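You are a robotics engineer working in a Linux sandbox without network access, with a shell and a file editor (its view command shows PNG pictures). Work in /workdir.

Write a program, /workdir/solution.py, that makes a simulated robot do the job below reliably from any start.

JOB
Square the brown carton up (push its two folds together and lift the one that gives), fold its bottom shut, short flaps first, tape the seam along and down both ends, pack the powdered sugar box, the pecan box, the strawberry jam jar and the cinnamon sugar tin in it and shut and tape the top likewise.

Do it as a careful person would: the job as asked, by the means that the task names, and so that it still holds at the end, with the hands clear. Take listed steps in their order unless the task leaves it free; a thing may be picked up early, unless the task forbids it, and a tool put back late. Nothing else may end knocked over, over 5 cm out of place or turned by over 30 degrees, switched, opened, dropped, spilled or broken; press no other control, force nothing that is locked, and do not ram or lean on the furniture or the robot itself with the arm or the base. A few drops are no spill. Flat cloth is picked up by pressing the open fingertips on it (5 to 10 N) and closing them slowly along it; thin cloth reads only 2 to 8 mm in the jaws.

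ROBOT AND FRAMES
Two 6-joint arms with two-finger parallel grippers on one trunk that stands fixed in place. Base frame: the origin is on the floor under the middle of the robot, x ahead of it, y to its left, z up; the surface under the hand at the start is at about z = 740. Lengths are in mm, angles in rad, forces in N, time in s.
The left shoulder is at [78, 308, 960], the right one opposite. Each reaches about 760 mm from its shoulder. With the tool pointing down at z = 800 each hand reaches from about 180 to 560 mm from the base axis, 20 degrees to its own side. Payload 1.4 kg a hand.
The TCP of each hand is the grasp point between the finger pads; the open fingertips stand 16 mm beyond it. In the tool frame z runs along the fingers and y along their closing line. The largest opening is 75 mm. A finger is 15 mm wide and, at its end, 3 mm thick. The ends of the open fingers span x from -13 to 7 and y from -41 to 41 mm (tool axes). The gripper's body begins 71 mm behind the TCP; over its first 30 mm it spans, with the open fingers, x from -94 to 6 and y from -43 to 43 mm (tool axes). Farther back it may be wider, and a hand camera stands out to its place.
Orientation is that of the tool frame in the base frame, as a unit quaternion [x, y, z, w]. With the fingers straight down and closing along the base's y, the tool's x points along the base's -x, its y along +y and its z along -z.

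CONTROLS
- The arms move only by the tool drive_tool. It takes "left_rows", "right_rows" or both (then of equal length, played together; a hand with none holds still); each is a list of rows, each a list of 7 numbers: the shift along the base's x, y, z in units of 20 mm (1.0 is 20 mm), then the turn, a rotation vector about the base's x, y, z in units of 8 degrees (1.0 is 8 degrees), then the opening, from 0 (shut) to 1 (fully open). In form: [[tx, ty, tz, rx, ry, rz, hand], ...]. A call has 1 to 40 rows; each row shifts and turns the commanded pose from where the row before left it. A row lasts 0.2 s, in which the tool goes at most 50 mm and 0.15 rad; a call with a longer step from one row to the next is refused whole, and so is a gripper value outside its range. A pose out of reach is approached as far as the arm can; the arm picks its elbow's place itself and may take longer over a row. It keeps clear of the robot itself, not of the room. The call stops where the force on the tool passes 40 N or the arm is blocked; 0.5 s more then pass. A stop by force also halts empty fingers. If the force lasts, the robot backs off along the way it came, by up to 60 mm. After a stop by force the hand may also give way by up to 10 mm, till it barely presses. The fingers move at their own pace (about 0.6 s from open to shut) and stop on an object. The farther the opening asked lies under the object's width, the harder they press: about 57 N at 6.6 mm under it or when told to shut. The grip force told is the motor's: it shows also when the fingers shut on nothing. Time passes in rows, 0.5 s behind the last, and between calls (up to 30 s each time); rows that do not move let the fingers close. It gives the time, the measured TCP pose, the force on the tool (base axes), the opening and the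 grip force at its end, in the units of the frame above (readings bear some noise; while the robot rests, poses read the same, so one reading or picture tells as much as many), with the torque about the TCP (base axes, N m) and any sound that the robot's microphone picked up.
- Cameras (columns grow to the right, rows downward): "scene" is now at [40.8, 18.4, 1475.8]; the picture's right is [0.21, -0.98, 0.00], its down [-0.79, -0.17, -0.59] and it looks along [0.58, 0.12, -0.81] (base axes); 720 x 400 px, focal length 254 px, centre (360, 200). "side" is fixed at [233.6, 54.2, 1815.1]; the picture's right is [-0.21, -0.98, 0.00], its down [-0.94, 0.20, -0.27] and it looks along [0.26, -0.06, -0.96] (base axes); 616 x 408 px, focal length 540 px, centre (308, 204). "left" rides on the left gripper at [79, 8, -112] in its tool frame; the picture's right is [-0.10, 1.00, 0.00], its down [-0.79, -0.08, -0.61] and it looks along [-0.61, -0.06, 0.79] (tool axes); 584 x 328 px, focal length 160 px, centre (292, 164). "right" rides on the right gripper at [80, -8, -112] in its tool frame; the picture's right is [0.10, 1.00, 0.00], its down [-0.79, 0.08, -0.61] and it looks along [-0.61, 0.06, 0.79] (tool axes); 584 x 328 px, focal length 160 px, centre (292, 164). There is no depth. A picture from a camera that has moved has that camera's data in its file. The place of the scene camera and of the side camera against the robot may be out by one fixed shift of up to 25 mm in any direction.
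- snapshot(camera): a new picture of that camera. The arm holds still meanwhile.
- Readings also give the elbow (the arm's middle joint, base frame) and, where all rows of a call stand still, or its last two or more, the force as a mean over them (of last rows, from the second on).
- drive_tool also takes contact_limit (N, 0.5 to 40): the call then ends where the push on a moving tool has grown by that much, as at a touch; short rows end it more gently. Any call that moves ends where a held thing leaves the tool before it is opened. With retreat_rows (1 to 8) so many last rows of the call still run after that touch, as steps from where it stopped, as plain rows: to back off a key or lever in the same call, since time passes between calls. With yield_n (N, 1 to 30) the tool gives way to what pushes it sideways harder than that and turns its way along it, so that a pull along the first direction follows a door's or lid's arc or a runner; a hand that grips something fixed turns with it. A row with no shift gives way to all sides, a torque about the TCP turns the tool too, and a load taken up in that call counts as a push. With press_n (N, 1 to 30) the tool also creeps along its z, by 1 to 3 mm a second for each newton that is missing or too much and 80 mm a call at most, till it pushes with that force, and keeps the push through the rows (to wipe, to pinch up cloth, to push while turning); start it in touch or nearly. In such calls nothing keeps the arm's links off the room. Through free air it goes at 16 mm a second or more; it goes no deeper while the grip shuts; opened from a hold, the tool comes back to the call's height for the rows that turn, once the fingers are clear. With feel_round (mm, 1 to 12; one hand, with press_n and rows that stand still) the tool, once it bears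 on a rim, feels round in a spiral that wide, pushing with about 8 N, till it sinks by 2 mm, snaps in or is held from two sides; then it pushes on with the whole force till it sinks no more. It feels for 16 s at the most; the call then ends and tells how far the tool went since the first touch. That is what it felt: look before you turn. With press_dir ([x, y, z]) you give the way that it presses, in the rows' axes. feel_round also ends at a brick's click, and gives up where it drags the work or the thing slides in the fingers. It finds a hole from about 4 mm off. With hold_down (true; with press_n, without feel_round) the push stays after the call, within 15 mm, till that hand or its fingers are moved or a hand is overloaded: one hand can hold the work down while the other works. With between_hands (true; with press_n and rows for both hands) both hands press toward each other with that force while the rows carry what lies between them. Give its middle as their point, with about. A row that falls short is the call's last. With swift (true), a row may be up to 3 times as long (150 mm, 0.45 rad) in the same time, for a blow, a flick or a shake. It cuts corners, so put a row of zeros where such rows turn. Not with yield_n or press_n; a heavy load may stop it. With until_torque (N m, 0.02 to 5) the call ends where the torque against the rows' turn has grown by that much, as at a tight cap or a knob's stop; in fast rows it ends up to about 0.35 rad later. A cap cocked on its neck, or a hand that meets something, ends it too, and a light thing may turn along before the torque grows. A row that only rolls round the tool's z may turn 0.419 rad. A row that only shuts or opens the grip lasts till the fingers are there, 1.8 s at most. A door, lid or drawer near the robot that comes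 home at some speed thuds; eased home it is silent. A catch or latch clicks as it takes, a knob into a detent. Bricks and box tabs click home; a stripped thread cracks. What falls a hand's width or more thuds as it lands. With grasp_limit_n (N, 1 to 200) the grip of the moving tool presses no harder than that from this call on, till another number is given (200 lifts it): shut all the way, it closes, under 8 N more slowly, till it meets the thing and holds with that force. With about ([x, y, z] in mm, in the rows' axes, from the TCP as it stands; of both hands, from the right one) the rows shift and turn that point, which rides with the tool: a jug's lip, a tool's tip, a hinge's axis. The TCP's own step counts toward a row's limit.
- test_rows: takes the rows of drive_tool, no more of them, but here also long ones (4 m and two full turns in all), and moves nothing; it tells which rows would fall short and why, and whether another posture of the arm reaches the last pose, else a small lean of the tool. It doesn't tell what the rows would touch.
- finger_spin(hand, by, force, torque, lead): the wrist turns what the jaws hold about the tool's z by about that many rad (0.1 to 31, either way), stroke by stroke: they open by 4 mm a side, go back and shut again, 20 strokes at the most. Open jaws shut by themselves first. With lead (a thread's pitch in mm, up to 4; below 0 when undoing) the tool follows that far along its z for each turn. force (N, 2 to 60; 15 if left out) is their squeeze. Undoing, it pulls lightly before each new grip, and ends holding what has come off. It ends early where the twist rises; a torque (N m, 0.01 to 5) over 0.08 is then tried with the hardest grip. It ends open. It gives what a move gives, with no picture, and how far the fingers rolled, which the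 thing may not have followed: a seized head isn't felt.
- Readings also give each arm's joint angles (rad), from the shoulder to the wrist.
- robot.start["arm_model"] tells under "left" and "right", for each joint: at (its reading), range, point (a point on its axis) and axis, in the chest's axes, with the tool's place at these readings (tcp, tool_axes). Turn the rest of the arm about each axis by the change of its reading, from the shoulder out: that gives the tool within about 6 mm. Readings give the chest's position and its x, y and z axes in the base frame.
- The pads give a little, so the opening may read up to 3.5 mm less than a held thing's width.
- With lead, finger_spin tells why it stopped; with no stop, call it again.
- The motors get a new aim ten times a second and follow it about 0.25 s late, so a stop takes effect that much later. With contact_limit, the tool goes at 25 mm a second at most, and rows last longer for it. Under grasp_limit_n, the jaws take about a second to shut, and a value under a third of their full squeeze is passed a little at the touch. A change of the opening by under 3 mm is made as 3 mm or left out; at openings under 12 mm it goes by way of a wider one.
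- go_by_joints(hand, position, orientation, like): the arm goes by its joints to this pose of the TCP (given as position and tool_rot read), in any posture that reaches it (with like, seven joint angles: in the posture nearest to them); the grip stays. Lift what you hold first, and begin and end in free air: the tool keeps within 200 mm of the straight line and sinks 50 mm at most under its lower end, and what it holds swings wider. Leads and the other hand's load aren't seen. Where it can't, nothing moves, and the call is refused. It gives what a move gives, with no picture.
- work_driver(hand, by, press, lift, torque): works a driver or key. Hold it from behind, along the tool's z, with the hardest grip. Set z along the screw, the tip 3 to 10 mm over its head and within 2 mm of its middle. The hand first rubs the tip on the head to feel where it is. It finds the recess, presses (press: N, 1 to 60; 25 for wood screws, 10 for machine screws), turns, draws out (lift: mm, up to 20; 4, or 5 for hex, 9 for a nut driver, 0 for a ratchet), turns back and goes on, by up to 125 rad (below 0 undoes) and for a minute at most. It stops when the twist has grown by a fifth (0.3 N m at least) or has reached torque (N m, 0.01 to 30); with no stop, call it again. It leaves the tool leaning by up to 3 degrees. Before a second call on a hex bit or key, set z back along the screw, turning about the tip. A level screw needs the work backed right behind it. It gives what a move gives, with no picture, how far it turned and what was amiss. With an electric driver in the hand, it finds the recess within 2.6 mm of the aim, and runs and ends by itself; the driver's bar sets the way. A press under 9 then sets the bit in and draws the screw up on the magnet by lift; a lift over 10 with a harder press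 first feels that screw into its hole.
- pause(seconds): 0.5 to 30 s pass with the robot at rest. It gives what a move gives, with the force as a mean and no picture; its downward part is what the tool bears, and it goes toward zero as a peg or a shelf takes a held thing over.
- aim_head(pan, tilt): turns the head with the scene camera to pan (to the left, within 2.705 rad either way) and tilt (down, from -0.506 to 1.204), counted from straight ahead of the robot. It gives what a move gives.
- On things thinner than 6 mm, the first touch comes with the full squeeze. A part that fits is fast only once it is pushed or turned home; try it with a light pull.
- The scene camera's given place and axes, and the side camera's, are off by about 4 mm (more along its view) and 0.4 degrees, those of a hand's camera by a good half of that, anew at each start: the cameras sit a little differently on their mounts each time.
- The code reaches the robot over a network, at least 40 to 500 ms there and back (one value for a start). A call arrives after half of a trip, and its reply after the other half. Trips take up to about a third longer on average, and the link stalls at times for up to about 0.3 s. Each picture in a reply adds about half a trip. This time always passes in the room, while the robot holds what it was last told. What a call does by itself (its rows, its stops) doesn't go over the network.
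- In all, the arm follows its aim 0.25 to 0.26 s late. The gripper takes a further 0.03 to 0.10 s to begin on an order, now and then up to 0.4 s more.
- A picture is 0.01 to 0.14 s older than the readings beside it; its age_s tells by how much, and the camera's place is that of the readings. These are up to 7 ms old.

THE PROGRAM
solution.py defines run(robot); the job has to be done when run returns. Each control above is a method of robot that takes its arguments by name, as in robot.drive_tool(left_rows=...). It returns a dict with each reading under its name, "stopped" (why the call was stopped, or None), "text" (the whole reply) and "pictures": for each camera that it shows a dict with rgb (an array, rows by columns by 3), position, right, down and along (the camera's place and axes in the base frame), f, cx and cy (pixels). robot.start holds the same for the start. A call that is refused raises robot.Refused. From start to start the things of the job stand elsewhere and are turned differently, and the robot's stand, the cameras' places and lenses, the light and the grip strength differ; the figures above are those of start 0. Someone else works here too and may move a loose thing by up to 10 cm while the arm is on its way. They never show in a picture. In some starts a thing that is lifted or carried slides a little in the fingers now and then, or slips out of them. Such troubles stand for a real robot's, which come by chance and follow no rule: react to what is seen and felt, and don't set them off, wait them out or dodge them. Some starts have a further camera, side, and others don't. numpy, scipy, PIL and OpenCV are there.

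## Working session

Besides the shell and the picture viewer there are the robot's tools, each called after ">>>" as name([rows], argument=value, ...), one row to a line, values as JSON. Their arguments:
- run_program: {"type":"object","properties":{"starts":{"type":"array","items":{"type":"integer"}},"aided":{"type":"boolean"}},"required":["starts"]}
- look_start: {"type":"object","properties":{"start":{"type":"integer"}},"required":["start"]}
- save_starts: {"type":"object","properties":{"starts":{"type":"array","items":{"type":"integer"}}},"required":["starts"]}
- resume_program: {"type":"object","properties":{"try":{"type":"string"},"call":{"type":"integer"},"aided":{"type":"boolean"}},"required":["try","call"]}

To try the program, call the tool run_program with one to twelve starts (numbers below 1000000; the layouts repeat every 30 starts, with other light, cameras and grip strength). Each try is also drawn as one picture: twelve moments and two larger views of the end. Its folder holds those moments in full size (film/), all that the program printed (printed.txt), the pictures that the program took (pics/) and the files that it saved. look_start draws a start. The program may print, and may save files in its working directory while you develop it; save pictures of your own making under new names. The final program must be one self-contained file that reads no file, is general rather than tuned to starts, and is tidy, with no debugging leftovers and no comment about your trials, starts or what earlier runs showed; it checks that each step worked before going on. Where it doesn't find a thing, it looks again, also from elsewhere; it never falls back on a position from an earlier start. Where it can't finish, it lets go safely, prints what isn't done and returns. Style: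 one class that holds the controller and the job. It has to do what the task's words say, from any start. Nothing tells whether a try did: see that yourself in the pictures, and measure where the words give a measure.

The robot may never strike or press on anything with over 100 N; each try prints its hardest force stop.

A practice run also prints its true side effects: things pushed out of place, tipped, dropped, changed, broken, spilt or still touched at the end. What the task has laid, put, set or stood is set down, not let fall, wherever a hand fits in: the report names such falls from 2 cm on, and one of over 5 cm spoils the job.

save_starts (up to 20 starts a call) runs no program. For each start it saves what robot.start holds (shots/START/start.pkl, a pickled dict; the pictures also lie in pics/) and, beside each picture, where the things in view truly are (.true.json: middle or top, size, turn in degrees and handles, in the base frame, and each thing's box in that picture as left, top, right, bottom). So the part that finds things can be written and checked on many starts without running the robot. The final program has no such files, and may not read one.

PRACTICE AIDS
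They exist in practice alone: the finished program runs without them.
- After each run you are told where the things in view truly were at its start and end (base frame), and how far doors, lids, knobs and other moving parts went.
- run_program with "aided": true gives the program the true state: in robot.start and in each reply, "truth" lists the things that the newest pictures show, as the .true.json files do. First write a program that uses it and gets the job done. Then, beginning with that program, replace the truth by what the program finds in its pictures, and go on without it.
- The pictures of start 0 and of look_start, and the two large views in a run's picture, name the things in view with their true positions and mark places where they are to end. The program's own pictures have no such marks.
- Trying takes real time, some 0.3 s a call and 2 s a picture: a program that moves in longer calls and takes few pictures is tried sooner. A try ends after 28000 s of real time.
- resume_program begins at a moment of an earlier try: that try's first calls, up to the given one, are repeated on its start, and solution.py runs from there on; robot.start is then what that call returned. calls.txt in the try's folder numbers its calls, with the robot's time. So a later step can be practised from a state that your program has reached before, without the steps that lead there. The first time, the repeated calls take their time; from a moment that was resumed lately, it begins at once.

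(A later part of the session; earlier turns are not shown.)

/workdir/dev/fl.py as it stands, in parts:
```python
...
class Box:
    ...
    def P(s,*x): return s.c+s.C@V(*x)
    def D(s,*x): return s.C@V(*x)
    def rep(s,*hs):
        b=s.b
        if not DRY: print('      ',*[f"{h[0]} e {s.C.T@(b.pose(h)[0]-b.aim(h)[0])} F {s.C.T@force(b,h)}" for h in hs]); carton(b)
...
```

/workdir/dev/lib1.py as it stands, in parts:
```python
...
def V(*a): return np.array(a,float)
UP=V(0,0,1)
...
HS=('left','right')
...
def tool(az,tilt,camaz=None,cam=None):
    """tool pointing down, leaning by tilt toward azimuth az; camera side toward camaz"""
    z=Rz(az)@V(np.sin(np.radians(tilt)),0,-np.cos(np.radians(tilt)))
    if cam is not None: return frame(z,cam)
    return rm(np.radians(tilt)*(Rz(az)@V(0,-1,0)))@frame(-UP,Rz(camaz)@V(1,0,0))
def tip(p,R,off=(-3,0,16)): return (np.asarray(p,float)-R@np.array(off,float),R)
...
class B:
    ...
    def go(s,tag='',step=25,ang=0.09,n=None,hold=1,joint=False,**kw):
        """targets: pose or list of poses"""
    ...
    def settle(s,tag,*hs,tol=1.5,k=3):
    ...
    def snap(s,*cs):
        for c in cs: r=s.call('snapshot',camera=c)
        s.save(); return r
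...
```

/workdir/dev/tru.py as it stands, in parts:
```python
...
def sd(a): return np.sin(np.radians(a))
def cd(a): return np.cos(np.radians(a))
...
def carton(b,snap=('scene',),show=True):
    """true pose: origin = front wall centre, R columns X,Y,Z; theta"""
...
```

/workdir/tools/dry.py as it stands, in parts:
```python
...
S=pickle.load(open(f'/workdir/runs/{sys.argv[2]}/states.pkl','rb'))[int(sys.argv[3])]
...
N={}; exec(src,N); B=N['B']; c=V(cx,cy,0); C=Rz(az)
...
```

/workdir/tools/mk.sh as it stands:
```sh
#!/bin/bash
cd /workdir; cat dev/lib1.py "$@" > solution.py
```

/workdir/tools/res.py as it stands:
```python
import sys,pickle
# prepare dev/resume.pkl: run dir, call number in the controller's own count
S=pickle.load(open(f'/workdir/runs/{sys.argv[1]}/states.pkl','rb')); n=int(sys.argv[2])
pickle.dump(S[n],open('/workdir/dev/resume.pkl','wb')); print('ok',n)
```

>>> resume_program(try="runs/047_start0", call=136, aided=true)

```text
start 0: the program ran to its end; ended at 328 s after 66 calls; force stops 0; side effects: none; picture: runs/049_start0/film.png
truly, at the start (base frame, mm): brown carton middle [454.0, -240.0, 742.0], turned -102.0 degrees; powdered sugar box middle [575.0, 171.0, 762.0], turned -152.0 degrees; brown carton inside top [405.0, -230.0, 813.0], turned -102.0 degrees; pecan box middle [491.0, 125.0, 760.0], turned -152.0 degrees; strawberry jam jar middle [622.0, 85.0, 766.0], turned -152.0 degrees; cinnamon sugar tin middle [538.0, 39.0, 764.0], turned -152.0 degrees; brown carton front bottom flap middle [364.0, -221.0, 742.0], turned to 0.0 degrees (shut 90.0, open 0.0); brown carton left bottom flap middle [374.0, -193.0, 748.0], turned to 0.0 degrees (shut 90.0, open 0.0); brown carton back bottom flap middle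 [335.0, -358.0, 751.0], turned to 0.0 degrees (shut 90.0, open 0.0); brown carton left wall middle [460.0, -211.0, 748.0], turned to 2.0 degrees (shut 90.0, open 0.0); brown carton back wall middle [424.0, -377.0, 751.0], turned to 178.0 degrees (shut 90.0, open 0.0); brown carton left top flap middle [545.0, -229.0, 748.0], turned to 0.0 degrees (shut 90.0, open 0.0); brown carton front top flap middle [543.0, -260.0, 742.0], turned to 0.0 degrees (shut 90.0, open 0.0); yellow napkin middle [486.0, 499.0, 764.0], its own corners [[453.0, 529.0, 741.0], [474.0, 381.0, 745.0], [515.0, 525.0, 799.0], [494.0, 623.0, 729.0]], 22% lying open; brown carton back top flap middle [514.0, -396.0, 751.0], turned to 0.0 degrees (shut 90.0, open 0.0); red tape gun middle [509.0, -581.0, 769.0], turned 13.0 degrees
truly, at the end (base frame, mm): brown carton middle [382.0, -258.0, 866.0], turned -58.0 degrees; powdered sugar box middle [575.0, 171.0, 762.0], turned -152.0 degrees; brown carton inside top [443.0, -220.0, 916.0], turned -58.0 degrees; pecan box middle [491.0, 125.0, 760.0], turned -152.0 degrees; strawberry jam jar middle [622.0, 85.0, 766.0], turned -152.0 degrees; cinnamon sugar tin middle [538.0, 39.0, 764.0], turned -152.0 degrees; brown carton left bottom flap middle [408.0, -167.0, 921.0], turned to 85.5 degrees (shut 90.0, open 0.0); brown carton front bottom flap middle [381.0, -258.0, 958.0], turned to -1.3 degrees (shut 90.0, open 0.0); brown carton left wall middle [391.0, -136.0, 866.0], turned to 87.3 degrees (shut 90.0, open 0.0); brown carton back bottom flap middle [507.0, -188.0, 958.0], turned to 0.6 degrees (shut 90.0, open 0.0); brown carton right bottom flap middle [481.0, -278.0, 920.0], turned to 86.9 degrees (shut 90.0, open 0.0); brown carton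 back wall middle [507.0, -188.0, 866.0], turned to 92.7 degrees (shut 90.0, open 0.0); brown carton left top flap middle [391.0, -136.0, 779.0], turned to -0.0 degrees (shut 90.0, open 0.0); brown carton front top flap middle [382.0, -258.0, 775.0], turned to 0.3 degrees (shut 90.0, open 0.0); brown carton right wall middle [498.0, -309.0, 866.0], turned to 87.3 degrees (shut 90.0, open 0.0); brown carton back top flap middle [507.0, -188.0, 775.0], turned to 0.5 degrees (shut 90.0, open 0.0)
truly, parts that move: brown carton front bottom flap turns from 90 (shut) to 0 (open) degrees: 0 at the start, -2.4 to 0 on the way, -1.3 at the end; brown carton left bottom flap turns from 90 (shut) to 0 (open) degrees: 0 at the start, -1.1 to 157 on the way, 85.5 at the end; brown carton back bottom flap turns from 90 (shut) to 0 (open) degrees: 0 at the start, 0 to 0.7 on the way, 0.6 at the end; brown carton left wall turns from 90 (shut) to 0 (open) degrees: 2 at the start, 2 to 92.1 on the way, 87.3 at the end; brown carton back wall turns from 90 (shut) to 0 (open) degrees: 178 at the start, 87.9 to 178 on the way, 92.7 at the end; brown carton left top flap turns from 90 (shut) to 0 (open) degrees: 0 at the start, 0 to 0 on the way, -0 at the end; brown carton front top flap turns from 90 (shut) to 0 (open) degrees: 0 at the start, 0 to 1 on the way, 0.3 at the end; brown carton back top flap turns from 90 (shut) to 0 (open) degrees: 0 at the start, 0 to 0.5 on the way, 0.5 at the end
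   ~#137 th 87 c [ 445.5 -218.   866.3] Xaz -65 up [   0. -100.   -0.] rB=125 res0 
       l e [-1.7 -3.7  7.3] F [ 3.1  0.9 -1.3]
   ~#143 th 88 c [ 446.7 -217.5  866.3] Xaz -66 up [   0. -100.   -0.] rB=126 res0 
      7/70/3.0/-4 14/69/3.7/-4 21/60/4.4/-4
   ~#147 th 87 c [ 445.2 -221.2  868.2] Xaz -64 up [  -2. -100.    0.] lB=18 rB=122 res1 
      24/54/5.2/-4 28/52/6.3/-4 34/49/7.5/-4
   ~#151 th 87 c [ 445.  -222.   866.3] Xaz -64 up [  -0. -100.   -0.] lB=34 rB=121 res1 
      42/49/8.3/-4 51/47/8.9/-4 61/46/9.0/-5
   ~#155 th 87 c [ 445.  -222.   866.3] Xaz -64 up [  -0. -100.   -0.] lB=69 rB=121 res1 
      66/44/9.0/-5 67/43/9.0/-6 68/43/9.0/-6
   ~#159 th 87 c [ 445.  -222.   866.3] Xaz -64 up [  -0. -100.   -0.] lB=75 rB=121 res1 
      68/42/9.0/-6 68/42/9.0/-6 69/42/9.0/-6
   ~#163 th 87 c [ 445.  -222.2  866.3] Xaz -64 up [  -0. -100.   -0.] lB=77 rB=122 res1 
      70/42/9.0/-6 70/42/9.0/-7 72/42/9.0/-7
   ~#167 th 87 c [ 445.  -222.5  866.3] Xaz -64 up [   0. -100.   -0.] lB=80 rB=122 res0 
      72/42/9.0/-7 73/42/9.0/-7 101/39/9.0/-7
   ~#171 th 87 c [ 445.2 -222.3  866.3] Xaz -64 up [   0. -100.    0.] lB=116 rB=123 res1 
      132/40/6.7/-10
   ~#173 th 87 c [ 445.3 -222.3  866.3] Xaz -64 up [   0. -100.   -0.] lB=140 rB=123 res1 
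       l e [-2.7 -4.4 -0.1] F [ 2.7  0.8 -0.8]
   ~#175 th 87 c [ 444.  -219.5  866.3] Xaz -64 up [   0. -100.   -0.] lB=75 rB=125 res1 
   ~#177 th 87 c [ 444.  -219.5  866.3] Xaz -64 up [   0. -100.   -0.] lB=75 rB=125 res0 
   .. a stopped in row 5 (right hand): the held  [array([-3.4,  0.5, -0.7]), array([-2.4,  1.7,  1.1])]
       r e [-3.7 -2.9  2.1] F [ 1.1  0.9 -2.7]
   ~#181 th 88 c [ 437.7 -218.2  869. ] Xaz -61 up [  -3. -100.    0.] lB=75 rB=156 res0 
       r e [ 0.6  0.2 -4.9] F [0.2 0.9 1.9]
   ~#185 th 87 c [ 440.5 -225.5  866.3] Xaz -58 up [   0. -100.    0.] lB=75 rB=105 res0 
   ~#186 th 87 c [ 440.5 -225.5  866.3] Xaz -58 up [   0. -100.    0.] lB=75 rB=105 res0 
       r e [-2.  -3.2 -3.7] F [-0.2  0.1 -1.5]
   ~#194 th 87 c [ 440.5 -225.8  866.3] Xaz -58 up [  -0. -100.   -0.] lB=98 rB=87 res0 
       r e [ 3.  -0.9  3.5] F [-0.8  0.3 -2.7]
   ~#198 th 89 c [ 447.  -228.   866.7] Xaz -57 up [   0. -100.   -0.] lB=157 rB=87 res0 
       r e [ 0.6 -0.4 -5.3] F [-0.3  0.3  3.2]
   ~#202 th 87 c [ 444.5 -222.8  866.3] Xaz -58 up [  -0. -100.   -0.] lB=86 rB=87 res0
```

```bash
cd /workdir
cat >> dev/fl.py <<'EOF'
    def larc(s,side,a,x,r=54,out=0):
        return s.P(x,side*(72-r*sd(a)+(3.5+out)*cd(a)),s.zh+4+r*cd(a)+(3.5+out)*sd(a))
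    def longs(s):
        b=s.b; S={'left':1,'right':-1}; RL=tool(s.az,60,camaz=s.az+180); RR=tool(s.az+90,20,camaz=s.az-90)
        OFF={'left':V(-1,np.sign(RL[:,1]@s.D(0,1,0))*20,16),'right':V(-5,0,16)}
        for h in HS: b.mem['at'+h]=OFF[h]
        pose=lambda h,a,**k: tip(s.larc(S[h],a,-15 if h=='left' else 37,**k),RL if h=='left' else RR,OFF[h])
        up=lambda x,d:(x[0]+UP*d,x[1])
        b.go('up',right=(b.aim('right')[0]+UP*(s.zh+100-b.aim('right')[0][2]),RR),left=up(pose('left',0,out=17),75),gl=37/75,gr=50/75)
        b.go('over',right=up(pose('right',0,out=35),45),left=up(pose('left',0,out=17),45))
        b.go('dn',right=pose('right',0,out=30)); b.settle('s','left','right')
        b.go('dn',left=pose('left',0,out=17),step=8); s.rep('left','right')
        b.go('in',left=pose('left',0),right=pose('right',0,out=6),step=6); s.rep('left','right')
        f={h:3. for h in HS}; a={h:0 for h in HS}
        for i in range(14):
            aim=min(92,min(a.values())+14); kw={}; o=''
            for h in HS: kw[h]=pose(h,aim); kw['f'+h[0]]=-(s.D(0,S[h],0)*cd(aim-5)+UP*sd(aim-5))*f[h]
            b.go('sw',n=3,hold=0,**kw)
            for h in HS:
                p,R=b.pose(h); n=s.D(0,S[h],0); t=p+R@OFF[h]-s.c-n*72-UP*(s.zh+4); rr=np.hypot(t@n,t[2])
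                a[h]=np.degrees(np.arctan2(-t@n,t[2])+np.arcsin(3.5/max(rr,20))); o+=f' {a[h]:.0f}/{rr:.0f}/{f[h]:.1f}'
                f[h]=np.clip(f[h]+0.15*np.radians(aim-a[h])*54,0,10)
            print('     ',o); carton(b)
            if min(a.values())>87: break
EOF
cat > dev/e20.py <<'EOF'
def run(robot):
    b=B(robot); b.quiet=True; K=Box(b); P,D=K.P,K.D
    K.longs()
    b.go('press',fl=-UP*10,fr=-UP*8,n=4); K.rep('left','right'); b.snap('left','right')
EOF
python3 tools/dry.py fl.py+e20.py 049_start0 202 444 -223 -58 | grep -v "^    "; tools/mk.sh dev/tru.py dev/fl.py dev/e20.py; python3 tools/res.py 049_start0 202
```

```text
up     l: ik 21 box 43 ; r: ik 14 box 19 ; hh -8 rail/rail
over   l: ik 23 box 35 ; r: ik 16 box 31 ; hh 10 rail/rail
dn     r: ik 21 box 17 ; 
dn     l: ik 33 box 15 ; 
in     l: ik 43 box -1 finger/back; r: ik 26 box 9 finger/front; 
sw     l: ik 44 box -2 finger/back; r: ik 27 box 2 finger/front; hh 27 finger/rail
sw     l: ik 46 box 0 finger/back; r: ik 27 box -1 finger/front; hh 21 finger/rail
sw     l: ik 48 box 8 finger/back; r: ik 28 box 3 finger/front; hh 15 finger/finger
sw     l: ik 50 box 6 rail/back; r: ik 30 box 10 finger/front; hh 11 tip/tip
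sw     l: ik 52 box 8 rail/back; r: ik 32 box 14 finger/front; hh 11 tip/tip
sw     l: ik 54 box 14 rail/front; r: ik 34 box 15 ; hh 10 tip/finger
sw     l: ik 55 box 13 rail/front; r: ik 36 box 13 finger/front; hh 10 tip/finger
press  l: ik 56 box 13 rail/front; r: ik 37 box 13 finger/front; hh 10 tip/finger
ok 202
```

```bash
cd /workdir && python3 - <<'EOF'
s=open('/workdir/dev/fl.py').read()
s=s.replace("""RR),left=up(pose('left',0,out=17),75),gl=37/75,gr=50/75)
        b.go('over',right=up(pose('right',0,out=35),45),left=up(pose('left',0,out=17),45))
        b.go('dn',right=pose('right',0,out=30));""","""RR),gl=37/75,gr=50/75)
        b.go('over',right=up(pose('right',0,out=35),45),left=(b.aim('left')[0]+UP*50,None))
        b.go('dn',right=pose('right',0,out=30),left=up(pose('left',0,out=17),45));""")
open('/workdir/dev/fl.py','w').write(s)
EOF
python3 tools/dry.py fl.py+e20.py 049_start0 202 444 -223 -58 | head -4; tools/mk.sh dev/tru.py dev/fl.py dev/e20.py
```

```text
up     r: ik 15 box 19 ; l: ik 32 box 141 ; 
over   l: ik 33 box 143 ; r: ik 16 box 31 ; 
dn     l: ik 31 box 35 ; r: ik 17 box 17 ; 
dn     l: ik 33 box 15 ; 
```

>>> resume_program(try="runs/049_start0", call=202, aided=true)

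```text
start 0: the program ran to its end; ended at 364 s after 43 calls; force stops 0; side effects: brunch carton back bottom is still touched; brunch carton front bottom is still touched; picture: runs/050_start0/film.png
truly, at the start (base frame, mm): brown carton middle [454.0, -240.0, 742.0], turned -102.0 degrees; powdered sugar box middle [575.0, 171.0, 762.0], turned -152.0 degrees; brown carton inside top [405.0, -230.0, 813.0], turned -102.0 degrees; pecan box middle [491.0, 125.0, 760.0], turned -152.0 degrees; strawberry jam jar middle [622.0, 85.0, 766.0], turned -152.0 degrees; cinnamon sugar tin middle [538.0, 39.0, 764.0], turned -152.0 degrees; brown carton front bottom flap middle [364.0, -221.0, 742.0], turned to 0.0 degrees (shut 90.0, open 0.0); brown carton left bottom flap middle [374.0, -193.0, 748.0], turned to 0.0 degrees (shut 90.0, open 0.0); brown carton back bottom flap middle [335.0, -358.0, 751.0], turned to 0.0 degrees (shut 90.0, open 0.0); brown carton left wall middle [460.0, -211.0, 748.0], turned to 2.0 degrees (shut 90.0, open 0.0); brown carton back wall middle [424.0, -377.0, 751.0], turned to 178.0 degrees (shut 90.0, open 0.0); brown carton left top flap middle [545.0, -229.0, 748.0], turned to 0.0 degrees (shut 90.0, open 0.0); brown carton front top flap middle [543.0, -260.0, 742.0], turned to 0.0 degrees (shut 90.0, open 0.0); yellow napkin middle [486.0, 499.0, 764.0], its own corners [[453.0, 529.0, 741.0], [474.0, 381.0, 745.0], [515.0, 525.0, 799.0], [494.0, 623.0, 729.0]], 22% lying open; brown carton back top flap middle [514.0, -396.0, 751.0], turned to 0.0 degrees (shut 90.0, open 0.0); red tape gun middle [509.0, -581.0, 769.0], turned 13.0 degrees
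truly, at the end (base frame, mm): brown carton middle [377.0, -265.0, 866.0], turned -57.0 degrees; powdered sugar box middle [575.0, 171.0, 762.0], turned -152.0 degrees; brown carton inside top [437.0, -227.0, 916.0], turned -57.0 degrees; pecan box middle [491.0, 125.0, 760.0], turned -152.0 degrees; strawberry jam jar middle [622.0, 85.0, 766.0], turned -152.0 degrees; cinnamon sugar tin middle [538.0, 39.0, 764.0], turned -152.0 degrees; brown carton back bottom flap middle [491.0, -191.0, 957.0], turned to 11.7 degrees (shut 90.0, open 0.0); brown carton front bottom flap middle [401.0, -250.0, 943.0], turned to 53.2 degrees (shut 90.0, open 0.0); brown carton right bottom flap middle [473.0, -282.0, 920.0], turned to 87.2 degrees (shut 90.0, open 0.0); brown carton left bottom flap middle [401.0, -171.0, 920.0], turned to 86.9 degrees (shut 90.0, open 0.0); brown carton back wall middle [497.0, -187.0, 866.0], turned to 89.9 degrees (shut 90.0, open 0.0); brown carton right wall middle [492.0, -312.0, 867.0], turned to 90.1 degrees (shut 90.0, open 0.0); brown carton left wall middle [382.0, -141.0, 866.0], turned to 90.1 degrees (shut 90.0, open 0.0); brown carton back top flap middle [500.0, -186.0, 775.0], turned to -4.4 degrees (shut 90.0, open 0.0); brown carton front top flap middle [380.0, -263.0, 775.0], turned to 6.4 degrees (shut 90.0, open 0.0); brown carton left top flap middle [382.0, -141.0, 779.0], turned to -0.0 degrees (shut 90.0, open 0.0)
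truly, parts that move: brown carton front bottom flap turns from 90 (shut) to 0 (open) degrees: 0 at the start, -1.4 to 53.2 on the way, 53.2 at the end; brown carton left bottom flap turns from 90 (shut) to 0 (open) degrees: 0 at the start, -1.1 to 157 on the way, 86.9 at the end; brown carton back bottom flap turns from 90 (shut) to 0 (open) degrees: 0 at the start, 0 to 11.7 on the way, 11.7 at the end; brown carton left wall turns from 90 (shut) to 0 (open) degrees: 2 at the start, 2 to 90.1 on the way, 90.1 at the end; brown carton back wall turns from 90 (shut) to 0 (open) degrees: 178 at the start, 89.9 to 178 on the way, 89.9 at the end; brown carton left top flap turns from 90 (shut) to 0 (open) degrees: 0 at the start, 0 to 0 on the way, -0 at the end; brown carton front top flap turns from 90 (shut) to 0 (open) degrees: 0 at the start, 0 to 6.4 on the way, 6.4 at the end; brown carton back top flap turns from 90 (shut) to 0 (open) degrees: 0 at the start, -4.4 to 0.5 on the way, -4.4 at the end
] Xaz -58 up [  -0. -100.   -0.] lB=86 rB=87 res0 
       l e [ 0.9  0.6 -8.5] F [-2.4 -0.4  1.8] r e [-1.4 -0.2 -1.4] F [ 0.2 -0.1  0.8]
   ~#211 th 87 c [ 444.5 -222.8  866.3] Xaz -58 up [  -0. -100.   -0.] lB=86 rB=87 res0 
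       l e [ 1.2 -0.9 -8.6] F [-2.6 -0.1  1.9] r e [0.6 0.3 4.2] F [ 0.1  0.5 -2.3]
   ~#213 th 87 c [ 444.5 -222.8  866.3] Xaz -58 up [  -0. -100.   -0.] lB=86 rB=87 res0 
       14/46/3.0 13/59/3.0
   ~#215 th 88 c [ 445.7 -223.   866.3] Xaz -57 up [  -0. -100.   -0.] bB=4 fB=10 lB=86 rB=87 res0 
       15/45/3.0 21/60/3.2
   ~#217 th 88 c [ 447.  -221.3  866.3] Xaz -56 up [  -0. -100.   -0.] bB=6 fB=15 lB=86 rB=87 res1 
       17/46/4.6 25/57/4.0
   ~#219 th 88 c [ 446.7 -221.4  866.3] Xaz -56 up [  -0. -100.    0.] bB=7 fB=18 lB=86 rB=87 res1 
       20/46/6.3 27/58/4.6
   ~#221 th 88 c [ 446.7 -221.4  866.3] Xaz -56 up [  -0. -100.    0.] bB=7 fB=20 lB=86 rB=87 res1 
       23/46/8.0 29/57/5.3
   ~#223 th 88 c [ 445.4 -222.5  866.3] Xaz -56 up [  -0. -100.    0.] bB=8 fB=24 lB=86 rB=87 fT=2 res1 
       29/47/9.4 30/55/6.0
   ~#225 th 89 c [ 441.8 -224.3  866.5] Xaz -57 up [   0. -100.    0.] bB=9 fB=29 lB=86 rB=87 bT=-3 fT=4 res1 
       34/48/10.0 38/53/7.0
   ~#227 th 90 c [ 439.5 -225.8  866.3] Xaz -57 up [  -0. -100.   -0.] bB=10 fB=39 lB=86 rB=87 bT=-4 fT=5 res0 
       35/49/10.0 44/52/7.8
   ~#229 th 90 c [ 438.5 -226.   866.4] Xaz -57 up [   0. -100.    0.] bB=11 fB=46 lB=86 rB=87 bT=-4 fT=6 res0 
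       36/49/10.0 49/51/8.3
   ~#231 th 90 c [ 437.5 -226.2  866.5] Xaz -58 up [   1. -100.    0.] bB=11 fB=51 lB=87 rB=87 bT=-4 fT=6 res1 
       37/49/10.0 49/51/8.4
   ~#233 th 90 c [ 437.4 -226.3  866.5] Xaz -57 up [   1. -100.    0.] bB=11 fB=52 lB=87 rB=87 bT=-4 fT=6 res1 
       37/49/10.0 49/51/8.5
   ~#235 th 90 c [ 437.4 -226.2  866.5] Xaz -57 up [   0. -100.    0.] bB=12 fB=52 lB=87 rB=87 bT=-4 fT=6 res1 
       37/49/10.0 50/51/8.7
   ~#237 th 90 c [ 437.3 -226.4  866.5] Xaz -57 up [   1. -100.    0.] bB=12 fB=53 lB=87 rB=87 bT=-4 fT=6 res1 
       37/49/10.0 51/51/8.7
   ~#239 th 90 c [ 437.2 -226.4  866.5] Xaz -57 up [   1. -100.    0.] bB=12 fB=53 lB=87 rB=87 bT=-4 fT=6 res1 
       37/49/10.0 51/51/8.7
   ~#241 th 90 c [ 437.2 -226.4  866.5] Xaz -57 up [   1. -100.    0.] bB=12 fB=53 lB=87 rB=87 bT=-4 fT=6 res1 
       l e [-3.3 16.2  1.9] F [  0.5  -2.4 -10.8] r e [ 1.3 -3.9 -2.2] F [-0.3  0.2 -7.3]
   ~#243 th 90 c [ 437.1 -226.3  866.3] Xaz -57 up [   0. -100.    0.] bB=12 fB=53 lB=87 rB=87 bT=-4 fT=6 res0
```

```bash
cd /workdir; ls runs | tail -8; wc -l dev/*.py tools/*
```

```text
043_start0
044_start0
045_start0
046_start0
047_start0
048_start0
049_start0
050_start0
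   23 dev/e1.py
   20 dev/e10.py
   23 dev/e11.py
   21 dev/e12.py
    5 dev/e13.py
   19 dev/e14.py
   22 dev/e15.py
   24 dev/e16.py
   34 dev/e17.py
   13 dev/e18.py
    9 dev/e19.py
   20 dev/e2.py
    4 dev/e20.py
   20 dev/e3.py
   34 dev/e4.py
   24 dev/e5.py
   23 dev/e6.py
   17 dev/e7.py
   22 dev/e8.py
   18 dev/e9.py
   66 dev/fl.py
   48 dev/geo.py
   93 dev/lib0.py
  183 dev/lib1.py
  109 dev/tru.py
   31 dev/vis0.py
   11 tools/crop.py
   23 tools/dry.py
   27 tools/kin.py
   16 tools/last.py
    2 tools/mk.sh
    4 tools/res.py
   14 tools/sheet.py
 1022 total
```

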